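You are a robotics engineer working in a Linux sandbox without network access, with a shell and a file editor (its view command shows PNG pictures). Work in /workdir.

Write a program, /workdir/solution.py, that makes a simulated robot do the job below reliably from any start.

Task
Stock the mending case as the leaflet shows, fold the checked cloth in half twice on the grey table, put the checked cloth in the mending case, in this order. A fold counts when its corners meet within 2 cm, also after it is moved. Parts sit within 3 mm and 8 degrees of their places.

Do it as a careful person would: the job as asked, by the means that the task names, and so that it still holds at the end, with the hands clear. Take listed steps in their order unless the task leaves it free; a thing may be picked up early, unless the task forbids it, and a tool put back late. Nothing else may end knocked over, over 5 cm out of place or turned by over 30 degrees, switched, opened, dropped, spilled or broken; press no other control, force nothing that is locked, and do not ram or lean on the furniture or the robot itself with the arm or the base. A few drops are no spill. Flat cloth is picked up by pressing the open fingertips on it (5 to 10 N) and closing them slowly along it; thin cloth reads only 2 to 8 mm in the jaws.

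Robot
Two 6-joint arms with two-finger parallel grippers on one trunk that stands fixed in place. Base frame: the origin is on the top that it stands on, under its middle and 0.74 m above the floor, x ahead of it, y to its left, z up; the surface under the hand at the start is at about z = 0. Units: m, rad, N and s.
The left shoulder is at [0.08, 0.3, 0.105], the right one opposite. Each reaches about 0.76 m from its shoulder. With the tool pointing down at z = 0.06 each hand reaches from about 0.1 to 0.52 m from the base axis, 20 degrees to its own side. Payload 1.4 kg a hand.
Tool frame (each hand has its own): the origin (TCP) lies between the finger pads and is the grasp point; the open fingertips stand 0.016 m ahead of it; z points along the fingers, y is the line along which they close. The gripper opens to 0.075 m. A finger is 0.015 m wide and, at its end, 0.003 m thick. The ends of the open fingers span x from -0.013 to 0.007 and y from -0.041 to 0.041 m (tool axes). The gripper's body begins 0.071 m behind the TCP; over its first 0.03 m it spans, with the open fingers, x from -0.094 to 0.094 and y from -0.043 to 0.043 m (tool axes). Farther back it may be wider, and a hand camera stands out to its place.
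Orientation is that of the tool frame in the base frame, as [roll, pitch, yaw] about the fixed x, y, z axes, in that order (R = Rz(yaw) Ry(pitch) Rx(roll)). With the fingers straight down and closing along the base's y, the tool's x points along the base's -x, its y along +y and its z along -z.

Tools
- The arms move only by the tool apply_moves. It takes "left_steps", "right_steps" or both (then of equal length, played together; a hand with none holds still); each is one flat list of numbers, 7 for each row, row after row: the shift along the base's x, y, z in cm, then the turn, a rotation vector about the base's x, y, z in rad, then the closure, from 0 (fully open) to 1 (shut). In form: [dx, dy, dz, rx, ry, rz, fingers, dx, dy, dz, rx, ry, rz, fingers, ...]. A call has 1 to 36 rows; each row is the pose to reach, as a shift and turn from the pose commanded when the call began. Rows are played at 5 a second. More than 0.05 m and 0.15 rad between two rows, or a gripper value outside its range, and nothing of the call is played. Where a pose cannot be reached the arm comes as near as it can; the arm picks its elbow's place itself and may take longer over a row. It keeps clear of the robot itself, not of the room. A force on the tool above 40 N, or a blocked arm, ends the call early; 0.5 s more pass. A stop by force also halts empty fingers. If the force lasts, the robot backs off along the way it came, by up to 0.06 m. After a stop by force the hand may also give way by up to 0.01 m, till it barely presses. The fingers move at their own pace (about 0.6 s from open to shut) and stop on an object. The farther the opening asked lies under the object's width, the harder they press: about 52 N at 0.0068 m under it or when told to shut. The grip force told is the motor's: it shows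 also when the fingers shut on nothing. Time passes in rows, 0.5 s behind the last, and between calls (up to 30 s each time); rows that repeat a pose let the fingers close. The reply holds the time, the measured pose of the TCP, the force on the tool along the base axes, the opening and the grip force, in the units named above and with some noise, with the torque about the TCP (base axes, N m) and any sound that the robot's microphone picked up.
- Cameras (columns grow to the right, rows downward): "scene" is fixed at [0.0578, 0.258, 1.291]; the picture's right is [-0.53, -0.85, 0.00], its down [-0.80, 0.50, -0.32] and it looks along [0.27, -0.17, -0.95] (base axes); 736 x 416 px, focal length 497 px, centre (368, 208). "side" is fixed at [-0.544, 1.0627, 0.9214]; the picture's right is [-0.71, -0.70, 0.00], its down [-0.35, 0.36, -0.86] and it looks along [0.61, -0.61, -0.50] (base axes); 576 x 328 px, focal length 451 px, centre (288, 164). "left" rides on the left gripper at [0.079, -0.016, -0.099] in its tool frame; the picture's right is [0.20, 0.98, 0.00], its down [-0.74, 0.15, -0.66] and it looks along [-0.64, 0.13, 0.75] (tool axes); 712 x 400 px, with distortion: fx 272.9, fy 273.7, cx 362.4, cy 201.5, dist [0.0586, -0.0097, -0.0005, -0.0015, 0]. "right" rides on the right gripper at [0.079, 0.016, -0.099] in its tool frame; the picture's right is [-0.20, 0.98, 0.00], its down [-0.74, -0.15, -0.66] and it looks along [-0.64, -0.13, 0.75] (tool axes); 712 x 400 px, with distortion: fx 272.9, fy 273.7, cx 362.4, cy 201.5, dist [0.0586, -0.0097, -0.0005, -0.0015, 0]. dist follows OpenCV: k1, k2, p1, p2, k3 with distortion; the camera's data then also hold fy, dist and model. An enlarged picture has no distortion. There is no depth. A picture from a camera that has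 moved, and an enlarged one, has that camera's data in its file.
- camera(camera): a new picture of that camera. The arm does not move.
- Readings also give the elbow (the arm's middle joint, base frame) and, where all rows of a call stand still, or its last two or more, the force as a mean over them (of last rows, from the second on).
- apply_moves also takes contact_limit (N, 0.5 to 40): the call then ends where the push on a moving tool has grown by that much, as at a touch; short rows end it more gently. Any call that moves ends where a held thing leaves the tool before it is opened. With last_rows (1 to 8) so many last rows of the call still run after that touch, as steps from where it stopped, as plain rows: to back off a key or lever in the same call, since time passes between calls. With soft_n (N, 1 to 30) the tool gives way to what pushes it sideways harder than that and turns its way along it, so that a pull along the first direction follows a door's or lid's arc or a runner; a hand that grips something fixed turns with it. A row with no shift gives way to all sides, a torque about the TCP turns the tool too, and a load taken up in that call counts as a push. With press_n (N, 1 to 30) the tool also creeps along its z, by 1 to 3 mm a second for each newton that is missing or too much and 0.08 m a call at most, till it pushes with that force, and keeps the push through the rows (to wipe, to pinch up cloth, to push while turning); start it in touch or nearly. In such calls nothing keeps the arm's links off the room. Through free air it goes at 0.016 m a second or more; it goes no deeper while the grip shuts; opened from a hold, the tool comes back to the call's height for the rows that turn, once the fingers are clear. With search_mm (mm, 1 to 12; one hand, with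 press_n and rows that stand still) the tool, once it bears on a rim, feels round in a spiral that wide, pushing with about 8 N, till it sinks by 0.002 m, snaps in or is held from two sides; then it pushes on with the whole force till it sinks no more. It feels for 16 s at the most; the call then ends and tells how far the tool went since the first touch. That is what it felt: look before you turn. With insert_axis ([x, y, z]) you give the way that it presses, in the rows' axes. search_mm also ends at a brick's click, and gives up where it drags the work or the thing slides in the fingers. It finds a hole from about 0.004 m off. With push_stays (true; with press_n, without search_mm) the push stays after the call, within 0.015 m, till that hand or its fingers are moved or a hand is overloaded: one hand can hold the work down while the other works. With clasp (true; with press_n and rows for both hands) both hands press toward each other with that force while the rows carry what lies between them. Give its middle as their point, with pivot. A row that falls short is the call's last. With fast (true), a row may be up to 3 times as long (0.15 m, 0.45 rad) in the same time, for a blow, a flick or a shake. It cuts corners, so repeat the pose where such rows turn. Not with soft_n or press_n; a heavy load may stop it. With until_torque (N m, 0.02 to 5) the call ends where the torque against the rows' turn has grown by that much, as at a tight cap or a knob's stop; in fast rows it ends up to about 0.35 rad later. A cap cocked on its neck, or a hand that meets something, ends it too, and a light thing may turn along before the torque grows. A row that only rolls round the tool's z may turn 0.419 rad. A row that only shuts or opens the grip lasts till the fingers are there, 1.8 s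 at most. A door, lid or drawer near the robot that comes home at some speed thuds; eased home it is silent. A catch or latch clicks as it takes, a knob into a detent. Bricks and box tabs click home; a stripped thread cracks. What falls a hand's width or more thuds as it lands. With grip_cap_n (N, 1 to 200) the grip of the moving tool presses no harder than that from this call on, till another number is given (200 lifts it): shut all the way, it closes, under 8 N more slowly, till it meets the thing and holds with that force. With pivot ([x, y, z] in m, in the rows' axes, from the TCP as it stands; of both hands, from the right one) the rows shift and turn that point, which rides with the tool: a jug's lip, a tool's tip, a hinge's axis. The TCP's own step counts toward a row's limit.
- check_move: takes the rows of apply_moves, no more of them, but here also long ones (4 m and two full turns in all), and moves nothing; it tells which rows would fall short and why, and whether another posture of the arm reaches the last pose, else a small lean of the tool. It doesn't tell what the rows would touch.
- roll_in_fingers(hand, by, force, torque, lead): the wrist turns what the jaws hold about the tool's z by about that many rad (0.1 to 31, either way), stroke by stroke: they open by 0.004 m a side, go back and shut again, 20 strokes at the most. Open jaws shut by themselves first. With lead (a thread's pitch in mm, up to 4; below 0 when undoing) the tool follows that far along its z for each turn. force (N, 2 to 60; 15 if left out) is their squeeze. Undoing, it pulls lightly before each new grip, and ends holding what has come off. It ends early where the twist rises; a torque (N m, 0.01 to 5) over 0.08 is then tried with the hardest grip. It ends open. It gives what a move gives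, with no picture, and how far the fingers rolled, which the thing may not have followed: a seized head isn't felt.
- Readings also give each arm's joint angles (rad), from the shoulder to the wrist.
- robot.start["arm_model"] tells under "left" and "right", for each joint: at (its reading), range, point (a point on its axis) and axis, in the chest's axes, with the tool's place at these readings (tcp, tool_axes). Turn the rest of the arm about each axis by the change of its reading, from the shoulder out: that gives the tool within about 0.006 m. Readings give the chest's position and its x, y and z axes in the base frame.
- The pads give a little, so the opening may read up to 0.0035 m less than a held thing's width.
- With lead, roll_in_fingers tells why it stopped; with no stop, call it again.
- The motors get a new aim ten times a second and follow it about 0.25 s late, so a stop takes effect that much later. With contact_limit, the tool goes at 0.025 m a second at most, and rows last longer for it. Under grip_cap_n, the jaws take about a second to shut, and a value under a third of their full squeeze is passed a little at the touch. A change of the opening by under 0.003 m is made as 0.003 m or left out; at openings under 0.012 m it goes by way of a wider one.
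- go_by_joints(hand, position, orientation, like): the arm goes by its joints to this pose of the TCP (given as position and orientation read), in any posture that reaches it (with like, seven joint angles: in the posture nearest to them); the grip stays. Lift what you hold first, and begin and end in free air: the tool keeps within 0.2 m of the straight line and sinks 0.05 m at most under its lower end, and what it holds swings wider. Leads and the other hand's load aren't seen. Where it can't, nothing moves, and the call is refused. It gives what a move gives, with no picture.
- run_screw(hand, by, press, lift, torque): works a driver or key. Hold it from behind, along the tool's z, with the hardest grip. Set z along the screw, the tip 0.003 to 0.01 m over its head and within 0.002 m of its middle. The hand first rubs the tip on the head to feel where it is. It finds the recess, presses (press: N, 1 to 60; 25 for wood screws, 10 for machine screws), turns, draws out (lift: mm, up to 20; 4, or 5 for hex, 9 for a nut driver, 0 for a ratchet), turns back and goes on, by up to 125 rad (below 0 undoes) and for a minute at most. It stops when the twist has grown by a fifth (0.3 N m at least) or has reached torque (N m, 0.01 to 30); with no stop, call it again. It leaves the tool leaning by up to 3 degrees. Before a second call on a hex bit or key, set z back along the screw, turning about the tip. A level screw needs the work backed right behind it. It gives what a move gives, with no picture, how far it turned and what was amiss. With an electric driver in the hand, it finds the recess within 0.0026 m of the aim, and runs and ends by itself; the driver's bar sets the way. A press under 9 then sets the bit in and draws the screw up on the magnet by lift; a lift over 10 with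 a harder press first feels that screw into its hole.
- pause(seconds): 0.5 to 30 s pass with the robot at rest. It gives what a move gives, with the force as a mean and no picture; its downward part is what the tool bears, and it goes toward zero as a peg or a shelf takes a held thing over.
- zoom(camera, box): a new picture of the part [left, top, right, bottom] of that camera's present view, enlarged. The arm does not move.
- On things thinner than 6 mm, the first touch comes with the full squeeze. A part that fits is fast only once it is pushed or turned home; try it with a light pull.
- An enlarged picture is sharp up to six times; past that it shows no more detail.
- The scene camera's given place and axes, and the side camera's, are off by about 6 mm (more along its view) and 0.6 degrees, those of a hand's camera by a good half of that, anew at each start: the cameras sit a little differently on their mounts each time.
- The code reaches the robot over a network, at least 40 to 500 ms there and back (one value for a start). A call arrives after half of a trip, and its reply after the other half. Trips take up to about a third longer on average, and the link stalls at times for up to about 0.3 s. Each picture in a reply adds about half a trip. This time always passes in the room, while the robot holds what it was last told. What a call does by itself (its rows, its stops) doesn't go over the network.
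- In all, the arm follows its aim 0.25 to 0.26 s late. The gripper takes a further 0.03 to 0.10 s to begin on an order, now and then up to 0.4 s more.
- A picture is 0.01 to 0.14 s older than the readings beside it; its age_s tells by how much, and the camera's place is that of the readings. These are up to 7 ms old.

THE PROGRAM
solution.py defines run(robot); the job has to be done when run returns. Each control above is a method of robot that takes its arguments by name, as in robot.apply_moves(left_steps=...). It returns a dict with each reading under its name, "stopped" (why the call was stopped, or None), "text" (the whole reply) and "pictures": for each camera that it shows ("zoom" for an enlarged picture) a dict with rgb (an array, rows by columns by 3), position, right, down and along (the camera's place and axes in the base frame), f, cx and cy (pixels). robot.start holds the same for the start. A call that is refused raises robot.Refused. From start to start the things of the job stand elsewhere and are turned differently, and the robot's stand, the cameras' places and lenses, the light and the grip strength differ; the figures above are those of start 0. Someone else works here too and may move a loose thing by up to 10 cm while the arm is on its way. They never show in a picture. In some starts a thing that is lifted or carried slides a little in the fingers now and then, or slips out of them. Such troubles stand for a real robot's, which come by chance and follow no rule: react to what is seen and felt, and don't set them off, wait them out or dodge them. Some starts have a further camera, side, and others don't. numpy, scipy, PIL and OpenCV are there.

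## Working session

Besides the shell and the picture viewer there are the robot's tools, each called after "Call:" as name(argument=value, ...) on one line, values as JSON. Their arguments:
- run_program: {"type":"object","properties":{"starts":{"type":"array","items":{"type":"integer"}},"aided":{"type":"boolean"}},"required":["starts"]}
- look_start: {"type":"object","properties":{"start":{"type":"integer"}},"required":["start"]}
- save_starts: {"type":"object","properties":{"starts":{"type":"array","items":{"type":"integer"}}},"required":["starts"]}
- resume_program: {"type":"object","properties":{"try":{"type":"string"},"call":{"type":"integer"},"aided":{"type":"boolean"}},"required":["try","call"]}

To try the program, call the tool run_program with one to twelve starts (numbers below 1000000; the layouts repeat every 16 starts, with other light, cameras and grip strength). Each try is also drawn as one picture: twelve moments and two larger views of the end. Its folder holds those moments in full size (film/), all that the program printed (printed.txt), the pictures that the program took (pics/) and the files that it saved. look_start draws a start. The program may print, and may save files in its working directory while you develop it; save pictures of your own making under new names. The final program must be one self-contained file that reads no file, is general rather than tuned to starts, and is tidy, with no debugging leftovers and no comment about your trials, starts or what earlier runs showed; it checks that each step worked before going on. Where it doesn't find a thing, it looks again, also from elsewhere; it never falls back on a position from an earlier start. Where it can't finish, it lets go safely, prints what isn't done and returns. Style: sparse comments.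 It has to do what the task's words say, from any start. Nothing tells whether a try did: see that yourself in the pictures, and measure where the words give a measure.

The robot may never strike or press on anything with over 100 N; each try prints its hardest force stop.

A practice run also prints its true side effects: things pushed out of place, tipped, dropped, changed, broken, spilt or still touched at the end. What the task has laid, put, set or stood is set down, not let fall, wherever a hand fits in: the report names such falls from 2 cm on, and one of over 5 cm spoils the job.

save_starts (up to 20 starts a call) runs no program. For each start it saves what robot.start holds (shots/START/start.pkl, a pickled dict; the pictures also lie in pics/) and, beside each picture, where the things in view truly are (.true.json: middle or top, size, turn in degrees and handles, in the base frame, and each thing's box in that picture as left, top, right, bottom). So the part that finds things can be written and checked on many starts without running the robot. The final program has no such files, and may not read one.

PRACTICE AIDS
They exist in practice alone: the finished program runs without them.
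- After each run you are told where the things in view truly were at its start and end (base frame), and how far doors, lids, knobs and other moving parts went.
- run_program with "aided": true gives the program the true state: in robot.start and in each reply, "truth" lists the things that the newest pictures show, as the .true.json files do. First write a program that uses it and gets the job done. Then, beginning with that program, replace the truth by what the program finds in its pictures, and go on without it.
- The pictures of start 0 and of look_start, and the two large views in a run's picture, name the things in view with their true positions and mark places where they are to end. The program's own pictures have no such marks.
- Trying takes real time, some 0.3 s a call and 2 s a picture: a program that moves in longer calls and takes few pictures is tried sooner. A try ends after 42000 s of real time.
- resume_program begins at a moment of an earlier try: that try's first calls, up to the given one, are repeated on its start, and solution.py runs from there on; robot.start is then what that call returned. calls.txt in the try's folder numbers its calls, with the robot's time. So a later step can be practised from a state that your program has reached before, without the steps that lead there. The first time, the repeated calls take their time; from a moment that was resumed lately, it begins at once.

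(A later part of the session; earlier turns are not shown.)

Call:
resume_program(try="105_start109", call=180, aided=true)

```text
start 109: the program ran to its end; ended at 361 s after 54 calls; force stops 0; side effects: none; picture: runs/111_start109/film.png
truly, at the start (base frame, m): cotton spool middle [0.056, -0.473, 0.017], turned -27.0 degrees; cotton spool middle [0.288, -0.62, 0.017], turned 107.0 degrees; cotton spool middle [0.468, -0.498, 0.017], turned 150.0 degrees; cotton spool middle [0.14, -0.47, 0.017], turned 128.0 degrees; cotton spool middle [0.198, -0.545, 0.017], turned -156.0 degrees; pin pot middle [0.396, -0.567, 0.013], turned 113.0 degrees; thimble middle [0.585, -0.343, 0.011], turned 150.0 degrees; needle tube middle [0.487, -0.581, 0.031], turned -117.0 degrees; tape measure middle [0.256, -0.475, 0.008], turned 70.0 degrees; checked cloth middle [0.334, 0.066, 0.001], its own corners [[0.168, 0.244, 0.002], [0.159, -0.089, 0.001], [0.491, -0.105, 0.001], [0.5, 0.229, 0.001]], 100% lying open; grey table top [0.298, -0.07, 0.0], turned -90.0 degrees; mending case top [0.391, -0.292, 0.005], turned -90.0 degrees; mending kit leaflet middle [0.613, 0.055, 0.143], turned -87.0 degrees
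truly, at the end (base frame, m): cotton spool middle [0.056, -0.473, 0.017], turned -27.0 degrees; cotton spool middle [0.288, -0.62, 0.017], turned 107.0 degrees; cotton spool middle [0.468, -0.498, 0.017], turned 150.0 degrees; cotton spool middle [0.14, -0.47, 0.017], turned 128.0 degrees; cotton spool middle [0.198, -0.545, 0.017], turned -156.0 degrees; pin pot middle [0.396, -0.567, 0.013], turned 113.0 degrees; thimble middle [0.585, -0.343, 0.011], turned 150.0 degrees; needle tube middle [0.487, -0.581, 0.031], turned -117.0 degrees; tape measure middle [0.256, -0.475, 0.008], turned 70.0 degrees; checked cloth middle [0.387, -0.255, 0.011], its own corners [[0.289, -0.201, 0.021], [0.315, -0.182, 0.006], [0.313, -0.182, 0.007], [0.305, -0.182, 0.01]], 25% lying open; grey table top [0.298, -0.07, 0.0], turned -90.0 degrees; mending case top [0.391, -0.292, 0.005], turned -90.0 degrees; mending case middle [0.348, -0.292, 0.017], turned -90.0 degrees; mending kit leaflet middle [0.613, 0.055, 0.143], turned -87.0 degrees
```

Call:
resume_program(try="105_start141", call=194, aided=true)

```text
start 141: the program ran to its end; ended at 413 s after 54 calls; force stops 0; side effects: none; picture: runs/112_start141/film.png
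truly, at the start (base frame, m): cotton spool middle [0.056, -0.473, 0.017], turned -27.0 degrees; cotton spool middle [0.288, -0.62, 0.017], turned 107.0 degrees; cotton spool middle [0.468, -0.498, 0.017], turned 150.0 degrees; cotton spool middle [0.14, -0.47, 0.017], turned 128.0 degrees; cotton spool middle [0.198, -0.545, 0.017], turned -156.0 degrees; pin pot middle [0.396, -0.567, 0.013], turned 113.0 degrees; thimble middle [0.585, -0.343, 0.011], turned 150.0 degrees; needle tube middle [0.487, -0.581, 0.031], turned -117.0 degrees; tape measure middle [0.256, -0.475, 0.008], turned 70.0 degrees; checked cloth middle [0.334, 0.066, 0.001], its own corners [[0.168, 0.244, 0.002], [0.159, -0.089, 0.001], [0.491, -0.105, 0.001], [0.5, 0.229, 0.001]], 100% lying open; grey table top [0.298, -0.07, 0.0], turned -90.0 degrees; mending case top [0.391, -0.292, 0.005], turned -90.0 degrees; mending kit leaflet middle [0.613, 0.055, 0.143], turned -87.0 degrees; mending case middle [0.348, -0.292, 0.017], turned -90.0 degrees
truly, at the end (base frame, m): cotton spool middle [0.056, -0.473, 0.017], turned -27.0 degrees; cotton spool middle [0.288, -0.62, 0.017], turned 107.0 degrees; cotton spool middle [0.468, -0.498, 0.017], turned 150.0 degrees; cotton spool middle [0.14, -0.47, 0.017], turned 128.0 degrees; cotton spool middle [0.198, -0.545, 0.017], turned -156.0 degrees; pin pot middle [0.396, -0.567, 0.013], turned 113.0 degrees; thimble middle [0.585, -0.343, 0.011], turned 150.0 degrees; needle tube middle [0.487, -0.581, 0.031], turned -117.0 degrees; tape measure middle [0.256, -0.475, 0.008], turned 70.0 degrees; checked cloth middle [0.391, -0.251, 0.014], its own corners [[0.312, -0.188, 0.017], [0.321, -0.182, 0.006], [0.314, -0.182, 0.006], [0.31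, -0.184, 0.012]], 22% lying open; grey table top [0.298, -0.07, 0.0], turned -90.0 degrees; mending case top [0.391, -0.292, 0.005], turned -90.0 degrees; mending case middle [0.348, -0.292, 0.017], turned -90.0 degrees; mending kit leaflet middle [0.613, 0.055, 0.143], turned -87.0 degrees
```

```bash
cd /workdir && ./ls2 "11[0-9]" v; python3 wv.py "11[0-9]_start*" 6 310 "who=='spread'" 1
```

```text
110/173 shu[3:-2,7,-2 2:4,15,-12 1:8,7,-13]M19 g3.6 lif[3:-3,6,-1 2:3,14,-11 1:7,6,-12]M18 lai[3:1,7,-2 2:12,19,-10 1:15,18,-11]M25 g3.6 she[3:1,8,-1 2:12,21,-10 1:15,19,-11]M26 spr[3:1,9,-2 2:12,17,-10 1:15,17,-11]M25 she[3:1,9,-2 2:12,17,-10 1:15,17,-11]M25 spr[3:0,7,-3 2:9,8,-8 1:13,8,-9]M17 she[3:1,7,-2 2:9,8,-9 1:13,8,-9]M17 spr[3:1,10,-2 2:14,10,-8 1:18,10,-8]M22
111/109 shu[3:14,25,-2 2:19,18,-6 1:18,11,-6]M28 g3.0 lif[3:14,25,-2 2:18,18,-6 1:18,11,-6]M28 lai[3:17,28,-2 2:23,21,-6 1:23,15,-7]M32 g3.0 she[3:18,27,-1 2:23,20,-6 1:23,14,-7]M32 spr[3:17,27,-1 2:23,21,-6 1:23,15,-7]M31 she[3:17,27,-2 2:23,21,-6 1:23,15,-7]M31 spr[3:15,18,-11 2:23,18,-15 1:25,18,-16]M34 she[3:15,18,-11 2:23,18,-15 1:25,18,-16]M34 spr[3:15,17,-12 2:23,17,-15 1:25,17,-16]M34
112/141 shu[3:-5,2,-2 2:-1,3,-9 1:6,0,-10]M13 g8.2 lif[3:-5,3,-3 2:-1,5,-9 1:6,1,-10]M13 lai[3:-3,2,-3 2:2,10,-10 1:8,6,-11]M14 g8.2 she[3:-3,3,-3 2:2,11,-10 1:8,7,-11]M15 spr[3:-3,4,-3 2:2,6,-10 1:7,5,-11]M13 she[3:-3,4,-4 2:2,7,-10 1:7,6,-11]M14 spr[3:-3,2,-9 2:1,2,-15 1:7,2,-15]M16 she[3:-2,3,-7 2:2,3,-13 1:8,3,-13]M15 spr[3:-2,3,-6 2:2,3,-12 1:8,3,-12]M14
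pictures 14 views 13
pictures 14 views 13
pictures 14 views 13
18
```

View /workdir/v/a.png

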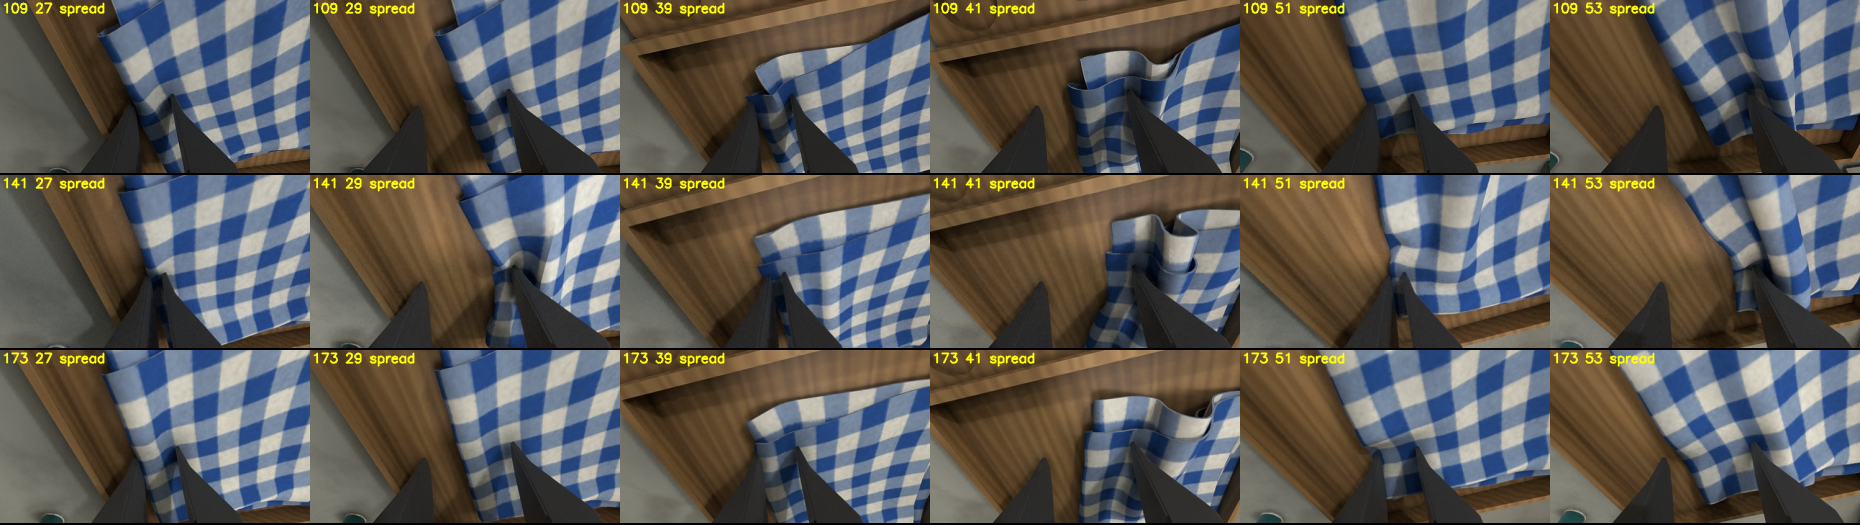

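```bash
cd /workdir; python3 - <<'E'
s=open('/workdir/src/7_cloth.py').read(); open('/workdir/src/7_cloth.py','w').write(s[:s.index("\n    def spread(")])
E
sed -i 's/; f.spread(0).*$//' x/c17.py
python3 mkvar.py "{173:dict(tries=((.032,.003),),force=21,lead=.012),93:dict(tries=((.032,.003),),force=21,lead=.012),109:dict(tries=((.032,.003),),force=21,lead=.012),141:dict(tries=((.047,.003),),force=21,lead=.012)}"; python3 rb.py "105_start173,105_start93,105_start109,105_start141" slid x/var.py x/c17.py; grep -h " tip " runs/1{06,07,08,09,10,11,12}*/log.txt
```

```text
105_start109:slid:180 105_start141:slid:194 105_start173:slid:192 105_start93:slid:194 2164 lines
9 381s  tip [ 8.8 -1.1 -0.3]
9 307s  tip [ 9.1 -0.7 -0.7]
9 281s  tip [ 7.7 -1.4  0.5]
9 329s  tip [16.7 -1.   0.1]
9 381s  tip [ 8.3 -0.8 -0.3]
9 281s  tip [ 8.6 -1.2 -1. ]
9 330s  tip [ 8.4 -1.6 -1.2]
```

Call:
resume_program(try="105_start173", call=192, aided=true)

```text
start 173: the program ran to its end; ended at 409 s after 21 calls; force stops 0; side effects: none; picture: runs/113_start173/film.png
truly, at the start (base frame, m): cotton spool middle [0.056, -0.473, 0.017], turned -27.0 degrees; cotton spool middle [0.288, -0.62, 0.017], turned 107.0 degrees; cotton spool middle [0.468, -0.498, 0.017], turned 150.0 degrees; cotton spool middle [0.14, -0.47, 0.017], turned 128.0 degrees; cotton spool middle [0.198, -0.545, 0.017], turned -156.0 degrees; pin pot middle [0.396, -0.567, 0.013], turned 113.0 degrees; thimble middle [0.585, -0.343, 0.011], turned 150.0 degrees; needle tube middle [0.487, -0.581, 0.031], turned -117.0 degrees; tape measure middle [0.256, -0.475, 0.008], turned 70.0 degrees; checked cloth middle [0.334, 0.066, 0.001], its own corners [[0.168, 0.244, 0.002], [0.159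, -0.089, 0.001], [0.491, -0.105, 0.001], [0.5, 0.229, 0.001]], 100% lying open; grey table top [0.298, -0.07, 0.0], turned -90.0 degrees; mending case top [0.391, -0.292, 0.005], turned -90.0 degrees; mending kit leaflet middle [0.613, 0.055, 0.143], turned -87.0 degrees; mending case middle [0.348, -0.292, 0.017], turned -90.0 degrees
truly, at the end (base frame, m): cotton spool middle [0.056, -0.473, 0.017], turned -27.0 degrees; cotton spool middle [0.288, -0.62, 0.017], turned 107.0 degrees; cotton spool middle [0.468, -0.498, 0.017], turned 150.0 degrees; cotton spool middle [0.14, -0.47, 0.017], turned 128.0 degrees; cotton spool middle [0.198, -0.545, 0.017], turned -156.0 degrees; pin pot middle [0.396, -0.567, 0.013], turned 113.0 degrees; thimble middle [0.585, -0.343, 0.011], turned 150.0 degrees; needle tube middle [0.487, -0.581, 0.031], turned -117.0 degrees; tape measure middle [0.256, -0.475, 0.008], turned 70.0 degrees; checked cloth middle [0.394, -0.292, 0.01], its own corners [[0.316, -0.223, 0.019], [0.324, -0.209, 0.006], [0.321, -0.207, 0.007], [0.314, -0.218, 0.018]], 27% lying open; grey table top [0.298, -0.07, 0.0], turned -90.0 degrees; mending case top [0.391, -0.292, 0.005], turned -90.0 degrees
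```

Call:
resume_program(try="105_start109", call=180, aided=true)

```text
start 109: the program ran to its end; ended at 304 s after 21 calls; force stops 0; side effects: none; picture: runs/114_start109/film.png
truly, at the start (base frame, m): cotton spool middle [0.056, -0.473, 0.017], turned -27.0 degrees; cotton spool middle [0.288, -0.62, 0.017], turned 107.0 degrees; cotton spool middle [0.468, -0.498, 0.017], turned 150.0 degrees; cotton spool middle [0.14, -0.47, 0.017], turned 128.0 degrees; cotton spool middle [0.198, -0.545, 0.017], turned -156.0 degrees; pin pot middle [0.396, -0.567, 0.013], turned 113.0 degrees; thimble middle [0.585, -0.343, 0.011], turned 150.0 degrees; needle tube middle [0.487, -0.581, 0.031], turned -117.0 degrees; tape measure middle [0.256, -0.475, 0.008], turned 70.0 degrees; checked cloth middle [0.334, 0.066, 0.001], its own corners [[0.168, 0.244, 0.002], [0.159, -0.089, 0.001], [0.491, -0.105, 0.001], [0.5, 0.229, 0.001]], 100% lying open; grey table top [0.298, -0.07, 0.0], turned -90.0 degrees; mending case top [0.391, -0.292, 0.005], turned -90.0 degrees; mending kit leaflet middle [0.613, 0.055, 0.143], turned -87.0 degrees
truly, at the end (base frame, m): cotton spool middle [0.056, -0.473, 0.017], turned -27.0 degrees; cotton spool middle [0.288, -0.62, 0.017], turned 107.0 degrees; cotton spool middle [0.468, -0.498, 0.017], turned 150.0 degrees; cotton spool middle [0.14, -0.47, 0.017], turned 128.0 degrees; cotton spool middle [0.198, -0.545, 0.017], turned -156.0 degrees; pin pot middle [0.396, -0.567, 0.013], turned 113.0 degrees; thimble middle [0.585, -0.343, 0.011], turned 150.0 degrees; needle tube middle [0.487, -0.581, 0.031], turned -117.0 degrees; tape measure middle [0.256, -0.475, 0.008], turned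 70.0 degrees; checked cloth middle [0.389, -0.294, 0.009], its own corners [[0.292, -0.229, 0.012], [0.314, -0.218, 0.006], [0.314, -0.215, 0.007], [0.308, -0.208, 0.012]], 28% lying open; grey table top [0.298, -0.07, 0.0], turned -90.0 degrees; mending case top [0.391, -0.292, 0.005], turned -90.0 degrees
```

Call:
resume_program(try="105_start141", call=194, aided=true)

```text
start 141: the program ran to its end; ended at 352 s after 21 calls; force stops 0; side effects: none; picture: runs/115_start141/film.png
truly, at the start (base frame, m): cotton spool middle [0.056, -0.473, 0.017], turned -27.0 degrees; cotton spool middle [0.288, -0.62, 0.017], turned 107.0 degrees; cotton spool middle [0.468, -0.498, 0.017], turned 150.0 degrees; cotton spool middle [0.14, -0.47, 0.017], turned 128.0 degrees; cotton spool middle [0.198, -0.545, 0.017], turned -156.0 degrees; pin pot middle [0.396, -0.567, 0.013], turned 113.0 degrees; thimble middle [0.585, -0.343, 0.011], turned 150.0 degrees; needle tube middle [0.487, -0.581, 0.031], turned -117.0 degrees; tape measure middle [0.256, -0.475, 0.008], turned 70.0 degrees; checked cloth middle [0.334, 0.066, 0.001], its own corners [[0.168, 0.244, 0.002], [0.159, -0.089, 0.001], [0.491, -0.105, 0.001], [0.5, 0.229, 0.001]], 100% lying open; grey table top [0.298, -0.07, 0.0], turned -90.0 degrees; mending case top [0.391, -0.292, 0.005], turned -90.0 degrees; mending kit leaflet middle [0.613, 0.055, 0.143], turned -87.0 degrees; mending case middle [0.348, -0.292, 0.017], turned -90.0 degrees
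truly, at the end (base frame, m): cotton spool middle [0.056, -0.473, 0.017], turned -27.0 degrees; cotton spool middle [0.288, -0.62, 0.017], turned 107.0 degrees; cotton spool middle [0.468, -0.498, 0.017], turned 150.0 degrees; cotton spool middle [0.14, -0.47, 0.017], turned 128.0 degrees; cotton spool middle [0.198, -0.545, 0.017], turned -156.0 degrees; pin pot middle [0.396, -0.567, 0.013], turned 113.0 degrees; thimble middle [0.585, -0.343, 0.011], turned 150.0 degrees; needle tube middle [0.487, -0.581, 0.031], turned -117.0 degrees; tape measure middle [0.256, -0.475, 0.008], turned 70.0 degrees; checked cloth middle [0.391, -0.292, 0.009], its own corners [[0.309, -0.222, 0.017], [0.315, -0.212, 0.006], [0.31, -0.212, 0.007], [0.305, -0.218, 0.014]], 27% lying open; grey table top [0.298, -0.07, 0.0], turned -90.0 degrees; mending case top [0.391, -0.292, 0.005], turned -90.0 degrees
```

```bash
cd /workdir && ./ls2 "11[3-9]" v; for r in 112 113 114 115; do grep -h -A3 " tip " runs/$r*/log.txt | grep "tip\|move" | cut -c1-140; done;  python3 wv.py "11[2-9]_start*" 4 460 "who=='pinch_fold' and k<2" 1
```

```text
113/173 shu[3:-3,7,-1 2:1,13,-12 1:5,5,-13]M17 g3.6 lif[3:-4,7,-1 2:1,15,-12 1:4,7,-13]M19 lai[3:-2,6,-1 2:5,16,-12 1:7,15,-13]M21 g3.6 she[3:-2,5,-1 2:5,16,-12 1:8,14,-13]M20
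114/109 shu[3:5,12,-3 2:9,5,-6 1:9,-2,-6]M14 g3.0 lif[3:8,18,-2 2:13,12,-7 1:12,4,-7]M19 lai[3:16,22,0 2:22,15,-5 1:22,11,-6]M27 g3.0 she[3:16,21,0 2:22,14,-5 1:22,11,-6]M26
115/141 shu[3:-4,4,-2 2:-1,6,-9 1:6,2,-10]M12 g4.0 lif[3:-4,3,-4 2:0,5,-10 1:6,1,-11]M12 lai[3:-4,4,-3 2:1,10,-10 1:6,10,-11]M16 g4.0 she[3:-4,4,-3 2:1,10,-10 1:6,10,-11]M16
9 330s  tip [ 8.4 -1.6 -1.2]
10 334s     move r 17 {'grip_cap_n': 200} [411.1 -95.4  15.5] F [2.7, -3.6, 19.9] gap 0.0097 49.7
9 381s  tip [ 8.1 -0.6 -1.1]
10 386s     move r 17 {'grip_cap_n': 200} [400.4 -76.7  16.7] F [-1.4, -3.8, 20.2] gap 0.0076 22.6
9 281s  tip [ 8.  -2.  -2.1]
10 285s     move r 17 {'grip_cap_n': 200} [399.4 -68.9  15.3] F [-0.8, -3.8, 18.7] gap 0.008 45.6
9 329s  tip [16.4 -1.3 -1.3]
10 333s     move r 17 {'grip_cap_n': 200} [408.8 -80.6  15.5] F [-1.2, -4.8, 19.2] gap 0.0046 52.0
pictures 6 views 5
pictures 14 views 13
pictures 6 views 5
pictures 6 views 5
8
```

View /workdir/v/a.png

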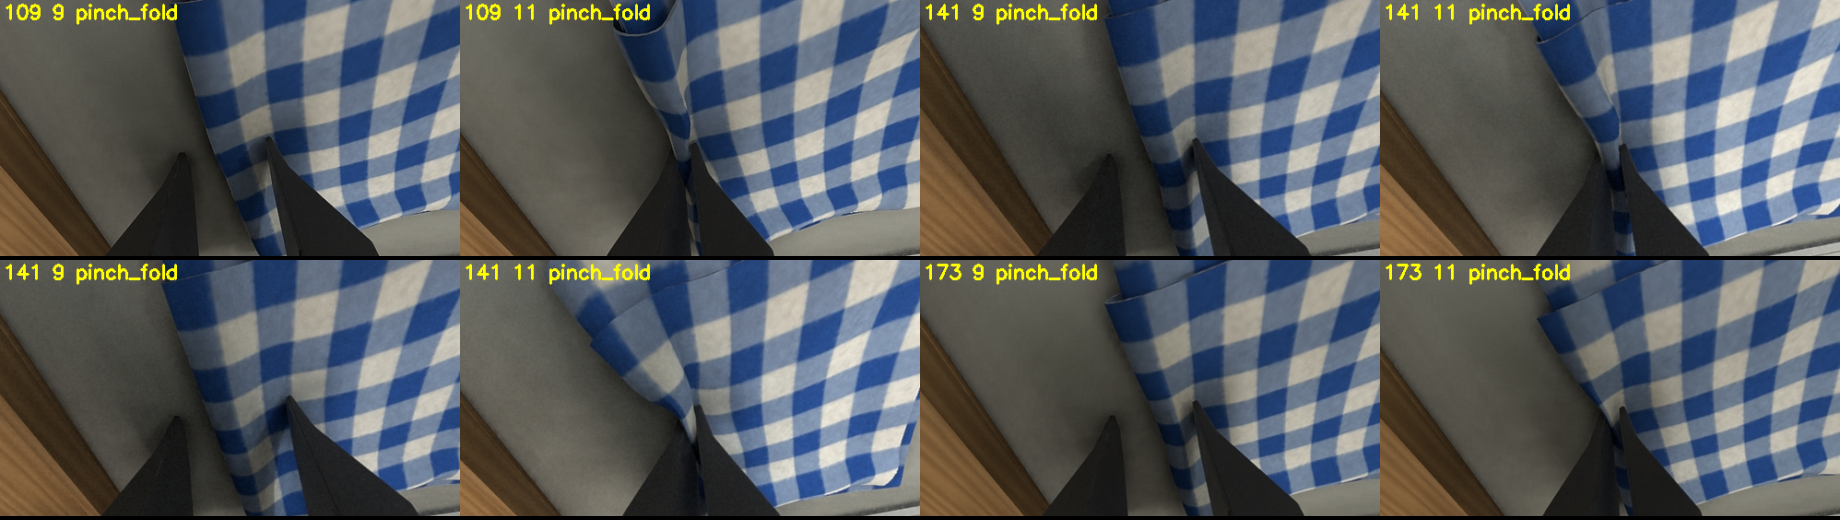

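```bash
cd /workdir && cat > e.py <<'E'
from ed import *
f='7_cloth.py'
sub(f,"""        rig.carry({arm: [astride(arm, tray, inward + depth - .087, height) for inward, height in T['path']]})
""","""        for inward, height in T['path']:
            rig.carry({arm: [astride(arm, tray, inward + depth - .087, height)]})
            rig.call('camera', camera='scene'); dev_cloth('way')  #D
""")
E
python3 e.py
python3 mkvar.py "{173:dict(tries=((.047,.003),),force=21,lead=.012,path=((.25,.1),(.2,.13),(.13,.13),(.06,.1),(.02,.055),(0,.016),(0,.012))),93:dict(tries=((.047,.003),),force=21,lead=.012),109:dict(tries=((.047,.003),),force=21,lead=.012),141:dict(tries=((.047,.003),),force=21,lead=.012,path=((.25,.1),(.2,.13),(.13,.13),(.06,.1),(.02,.055),(0,.016),(0,.012)))}"; python3 rb.py "105_start173,105_start93,105_start109,105_start141" slid x/var.py x/c17.py
```

```text
105_start109:slid:180 105_start141:slid:194 105_start173:slid:192 105_start93:slid:194 2166 lines
```

Call:
resume_program(try="105_start173", call=192, aided=true)

```text
start 173: the program ran to its end; ended at 420 s after 33 calls; force stops 0; side effects: none; picture: runs/116_start173/film.png
truly, at the start (base frame, m): cotton spool middle [0.056, -0.473, 0.017], turned -27.0 degrees; cotton spool middle [0.288, -0.62, 0.017], turned 107.0 degrees; cotton spool middle [0.468, -0.498, 0.017], turned 150.0 degrees; cotton spool middle [0.14, -0.47, 0.017], turned 128.0 degrees; cotton spool middle [0.198, -0.545, 0.017], turned -156.0 degrees; pin pot middle [0.396, -0.567, 0.013], turned 113.0 degrees; thimble middle [0.585, -0.343, 0.011], turned 150.0 degrees; needle tube middle [0.487, -0.581, 0.031], turned -117.0 degrees; tape measure middle [0.256, -0.475, 0.008], turned 70.0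 degrees; checked cloth middle [0.334, 0.066, 0.001], its own corners [[0.168, 0.244, 0.002], [0.159, -0.089, 0.001], [0.491, -0.105, 0.001], [0.5, 0.229, 0.001]], 100% lying open; grey table top [0.298, -0.07, 0.0], turned -90.0 degrees; mending case top [0.391, -0.292, 0.005], turned -90.0 degrees; mending kit leaflet middle [0.613, 0.055, 0.143], turned -87.0 degrees; mending case middle [0.348, -0.292, 0.017], turned -90.0 degrees
truly, at the end (base frame, m): cotton spool middle [0.056, -0.473, 0.017], turned -27.0 degrees; cotton spool middle [0.288, -0.62, 0.017], turned 107.0 degrees; cotton spool middle [0.468, -0.498, 0.017], turned 150.0 degrees; cotton spool middle [0.14, -0.47, 0.017], turned 128.0 degrees; cotton spool middle [0.198, -0.545, 0.017], turned -156.0 degrees; pin pot middle [0.396, -0.567, 0.013], turned 113.0 degrees; thimble middle [0.585, -0.343, 0.011], turned 150.0 degrees; needle tube middle [0.487, -0.581, 0.031], turned -117.0 degrees; tape measure middle [0.256, -0.475, 0.008], turned 70.0 degrees; checked cloth middle [0.398, -0.299, 0.01], its own corners [[0.321, -0.232, 0.02], [0.322, -0.219, 0.006], [0.322, -0.216, 0.008], [0.319, -0.227, 0.019]], 27% lying open; grey table top [0.298, -0.07, 0.0], turned -90.0 degrees; mending case top [0.391, -0.292, 0.005], turned -90.0 degrees; mending kit leaflet middle [0.613, 0.055, 0.143], turned -87.0 degrees; mending case middle [0.348, -0.292, 0.017], turned -90.0 degrees
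```

Call:
resume_program(try="105_start109", call=180, aided=true)

```text
start 109: the program ran to its end; ended at 307 s after 31 calls; force stops 0; side effects: none; picture: runs/117_start109/film.png
truly, at the start (base frame, m): cotton spool middle [0.056, -0.473, 0.017], turned -27.0 degrees; cotton spool middle [0.288, -0.62, 0.017], turned 107.0 degrees; cotton spool middle [0.468, -0.498, 0.017], turned 150.0 degrees; cotton spool middle [0.14, -0.47, 0.017], turned 128.0 degrees; cotton spool middle [0.198, -0.545, 0.017], turned -156.0 degrees; pin pot middle [0.396, -0.567, 0.013], turned 113.0 degrees; thimble middle [0.585, -0.343, 0.011], turned 150.0 degrees; needle tube middle [0.487, -0.581, 0.031], turned -117.0 degrees; tape measure middle [0.256, -0.475, 0.008], turned 70.0 degrees; checked cloth middle [0.334, 0.066, 0.001], its own corners [[0.168, 0.244, 0.002], [0.159, -0.089, 0.001], [0.491, -0.105, 0.001], [0.5, 0.229, 0.001]], 100% lying open; grey table top [0.298, -0.07, 0.0], turned -90.0 degrees; mending case top [0.391, -0.292, 0.005], turned -90.0 degrees; mending kit leaflet middle [0.613, 0.055, 0.143], turned -87.0 degrees
truly, at the end (base frame, m): cotton spool middle [0.056, -0.473, 0.017], turned -27.0 degrees; cotton spool middle [0.288, -0.62, 0.017], turned 107.0 degrees; cotton spool middle [0.468, -0.498, 0.017], turned 150.0 degrees; cotton spool middle [0.14, -0.47, 0.017], turned 128.0 degrees; cotton spool middle [0.198, -0.545, 0.017], turned -156.0 degrees; pin pot middle [0.396, -0.567, 0.013], turned 113.0 degrees; thimble middle [0.585, -0.343, 0.011], turned 150.0 degrees; needle tube middle [0.487, -0.581, 0.031], turned -117.0 degrees; tape measure middle [0.256, -0.475, 0.008], turned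 70.0 degrees; checked cloth middle [0.389, -0.289, 0.01], its own corners [[0.298, -0.223, 0.014], [0.313, -0.206, 0.006], [0.313, -0.208, 0.008], [0.311, -0.209, 0.013]], 27% lying open; grey table top [0.298, -0.07, 0.0], turned -90.0 degrees; mending case top [0.391, -0.292, 0.005], turned -90.0 degrees
```

Call:
resume_program(try="105_start141", call=194, aided=true)

```text
start 141: the program ran to its end; ended at 360 s after 33 calls; force stops 0; side effects: none; picture: runs/118_start141/film.png
truly, at the start (base frame, m): cotton spool middle [0.056, -0.473, 0.017], turned -27.0 degrees; cotton spool middle [0.288, -0.62, 0.017], turned 107.0 degrees; cotton spool middle [0.468, -0.498, 0.017], turned 150.0 degrees; cotton spool middle [0.14, -0.47, 0.017], turned 128.0 degrees; cotton spool middle [0.198, -0.545, 0.017], turned -156.0 degrees; pin pot middle [0.396, -0.567, 0.013], turned 113.0 degrees; thimble middle [0.585, -0.343, 0.011], turned 150.0 degrees; needle tube middle [0.487, -0.581, 0.031], turned -117.0 degrees; tape measure middle [0.256, -0.475, 0.008], turned 70.0 degrees; checked cloth middle [0.334, 0.066, 0.001], its own corners [[0.168, 0.244, 0.002], [0.159, -0.089, 0.001], [0.491, -0.105, 0.001], [0.5, 0.229, 0.001]], 100% lying open; grey table top [0.298, -0.07, 0.0], turned -90.0 degrees; mending case top [0.391, -0.292, 0.005], turned -90.0 degrees; mending kit leaflet middle [0.613, 0.055, 0.143], turned -87.0 degrees; mending case middle [0.348, -0.292, 0.017], turned -90.0 degrees
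truly, at the end (base frame, m): cotton spool middle [0.056, -0.473, 0.017], turned -27.0 degrees; cotton spool middle [0.288, -0.62, 0.017], turned 107.0 degrees; cotton spool middle [0.468, -0.498, 0.017], turned 150.0 degrees; cotton spool middle [0.14, -0.47, 0.017], turned 128.0 degrees; cotton spool middle [0.198, -0.545, 0.017], turned -156.0 degrees; pin pot middle [0.396, -0.567, 0.013], turned 113.0 degrees; thimble middle [0.585, -0.343, 0.011], turned 150.0 degrees; needle tube middle [0.487, -0.581, 0.031], turned -117.0 degrees; tape measure middle [0.256, -0.475, 0.008], turned 70.0 degrees; checked cloth middle [0.392, -0.293, 0.01], its own corners [[0.307, -0.225, 0.017], [0.321, -0.212, 0.007], [0.308, -0.217, 0.006], [0.305, -0.221, 0.013]], 27% lying open; grey table top [0.298, -0.07, 0.0], turned -90.0 degrees; mending case top [0.391, -0.292, 0.005], turned -90.0 degrees
```

```bash
cd /workdir && ./ls2 "11[6-9]" v; for r in 116 117 118; do grep -h -A3 " tip " runs/$r*/log.txt | grep "move" | cut -c1-140; done;  python3 wv.py "11[6-9]_start*" 6 310 "who=='pinch_fold' and k==1 or who=='stow'" 1
```

```text
116/173 shu[3:-3,6,-1 2:1,11,-11 1:4,3,-12]M15 g4.7 lif[3:-3,7,-1 2:1,13,-12 1:4,5,-13]M17 way[3:-3,5,-1 2:1,10,-9 1:5,2,-10]M13 way[3:-3,4,-3 2:0,8,-9 1:3,1,-9]M12 way[3:-2,5,-4 2:0,6,-15 1:0,1,-15]M16 way[3:-2,5,-1 2:1,15,-8 1:2,12,-10]M17 way[3:-2,5,0 2:0,16,-11 1:1,13,-13]M19 way[3:-1,5,-1 2:1,16,-12 1:2,13,-14]M20 way[3:-1,5,-1 2:1,16,-12 1:2,12,-14]M20 lai[3:-1,5,-1 2:1,16,-12 1:2,12,-14]M20 g4.7 she[3:-2,5,-1 2:1,16,-12 1:1,13,-14]M20
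117/109 shu[3:8,15,-1 2:12,11,-7 1:11,4,-7]M17 g3.0 lif[3:8,14,0 2:12,13,-5 1:12,6,-5]M18 way[3:9,14,0 2:13,12,-5 1:12,5,-5]M18 way[3:10,13,0 2:14,13,-3 1:12,8,-4]M19 way[3:12,13,1 2:15,15,-4 1:15,16,-6]M22 way[3:12,13,-1 2:15,15,-6 1:15,16,-8]M23 way[3:13,13,-1 2:15,14,-6 1:15,16,-8]M23 way[3:13,13,-1 2:15,14,-6 1:15,16,-8]M23 lai[3:13,13,-1 2:15,14,-6 1:15,16,-8]M23 g3.0 she[3:13,14,-1 2:15,15,-6 1:15,17,-8]M24
118/141 shu[3:-4,5,-2 2:-1,7,-9 1:6,3,-10]M12 g3.9 lif[3:-4,4,-3 2:0,6,-10 1:6,2,-11]M12 way[3:-4,4,-5 2:0,5,-9 1:7,1,-10]M12 way[3:-2,1,-4 2:1,-1,-8 1:11,-13,-8]M19 way[3:-3,1,-6 2:0,-5,-16 1:11,1,-16]M19 way[3:-3,4,-5 2:0,7,-9 1:12,13,-9]M19 way[3:-3,4,-3 2:1,8,-10 1:13,14,-9]M21 way[3:-2,4,-3 2:1,7,-10 1:14,13,-9]M21 way[3:-2,4,-3 2:1,8,-10 1:14,13,-9]M21 lai[3:-2,4,-3 2:1,8,-10 1:14,13,-9]M21 g3.9 she[3:-2,4,-4 2:1,8,-11 1:14,13,-10]M21
10 386s     move r 17 {'grip_cap_n': 200} [397.9 -60.4  15.2] F [-2.0, -4.0, 20.2] gap 0.0083 24.2
10 285s     move r 17 {'grip_cap_n': 200} [396.9 -58.1  16. ] F [-0.8, -4.0, 20.0] gap 0.0063 30.4
10 333s     move r 17 {'grip_cap_n': 200} [409.5 -81.3  15.4] F [0.6, -3.1, 20.6] gap 0.0043 51.7
pictures 6 views 5
pictures 6 views 5
pictures 6 views 5
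6
```

View /workdir/v/a.png

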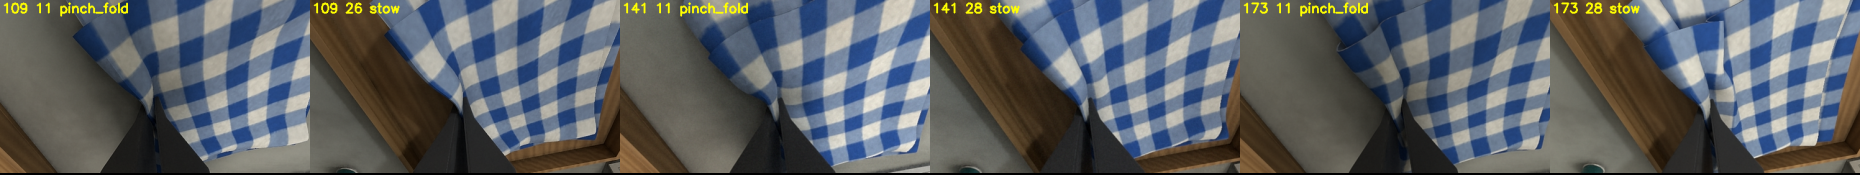

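```bash
cd /workdir; for r in 106 107 108 109 110 111 112 113 114 115 116 117 118; do echo $r $(grep -h -A9 " tip " runs/$r*/log.txt | grep "move" | sed -E 's/.*gap//' | tr '\n' '|'); done; grep -h -A4 "grip_cap" runs/105_start{109,173}/log.txt | grep move | sed -E 's/ +move (.) ([0-9]+).*gap/ \1 \2/' | tr '\n' '|'
```

```text
106 0.0072 18.0| 0.0058 10.8| 0.0058 10.8|
107 0.0042 5.9| 0.0027 51.9| 0.0027 52.6|
108 0.0035 17.8| 0.0032 17.2| 0.0032 16.8|
109 0.0068 25.3| 0.0039 51.7| 0.0039 51.7|
110 0.0065 21.8| 0.0036 52.4| 0.0036 52.2|
111 0.0032 52.0| 0.003 52.0| 0.003 51.6|
112 0.0097 49.7| 0.0082 41.8| 0.0082 41.8|
113 0.0076 22.6| 0.0036 52.2| 0.0036 52.1|
114 0.008 45.6| 0.003 52.1| 0.003 52.3|
115 0.0046 52.0| 0.004 51.7| 0.004 51.7|
116 0.0083 24.2| 0.0047 6.5| 0.0047 5.3|
117 0.0063 30.4| 0.003 52.0| 0.003 51.6|
118 0.0043 51.7| 0.0039 52.2| 0.0039 52.1|
42 68s l 17 0.003 8.6|42 68s r 17 0.0027 13.9|46 71s l 8 0.0027 7.6|127 187s l 17 0.0025 51.4|127 187s r 17 0.0022 51.8|131 190s l 11 0.0025 51.8|189 284s r 17 0.0 40.3|191 286s r 6 0.0 39.7 stopped in row 6 (right hand): the held thing left the tool; the commanded pose is now the measured one|45 88s l 17 0.0029 11.6|45 88s r 17 0.0029 12.2|49 93s l 8 0.0029 10.4|129 238s l 17 0.0043 14.8|132 242s l 9 0.0029 7.0|133 244s r 4 0.04 0.2|141 260s r 17 0.004 13.1|144 264s r 11 0.0029 7.5|201 385s r 17 0.0 40.0|203 388s r 6 0.0 40.3|214 409s r 17 0.0 40.4|216 412s r 6 0.0 39.7|227 434s r 17 0.0 40.4|229 437s r 6 0.0 39.7|240 463s r 17 0.0018 1.9|242 466s r 6 0.0 40.1|
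```

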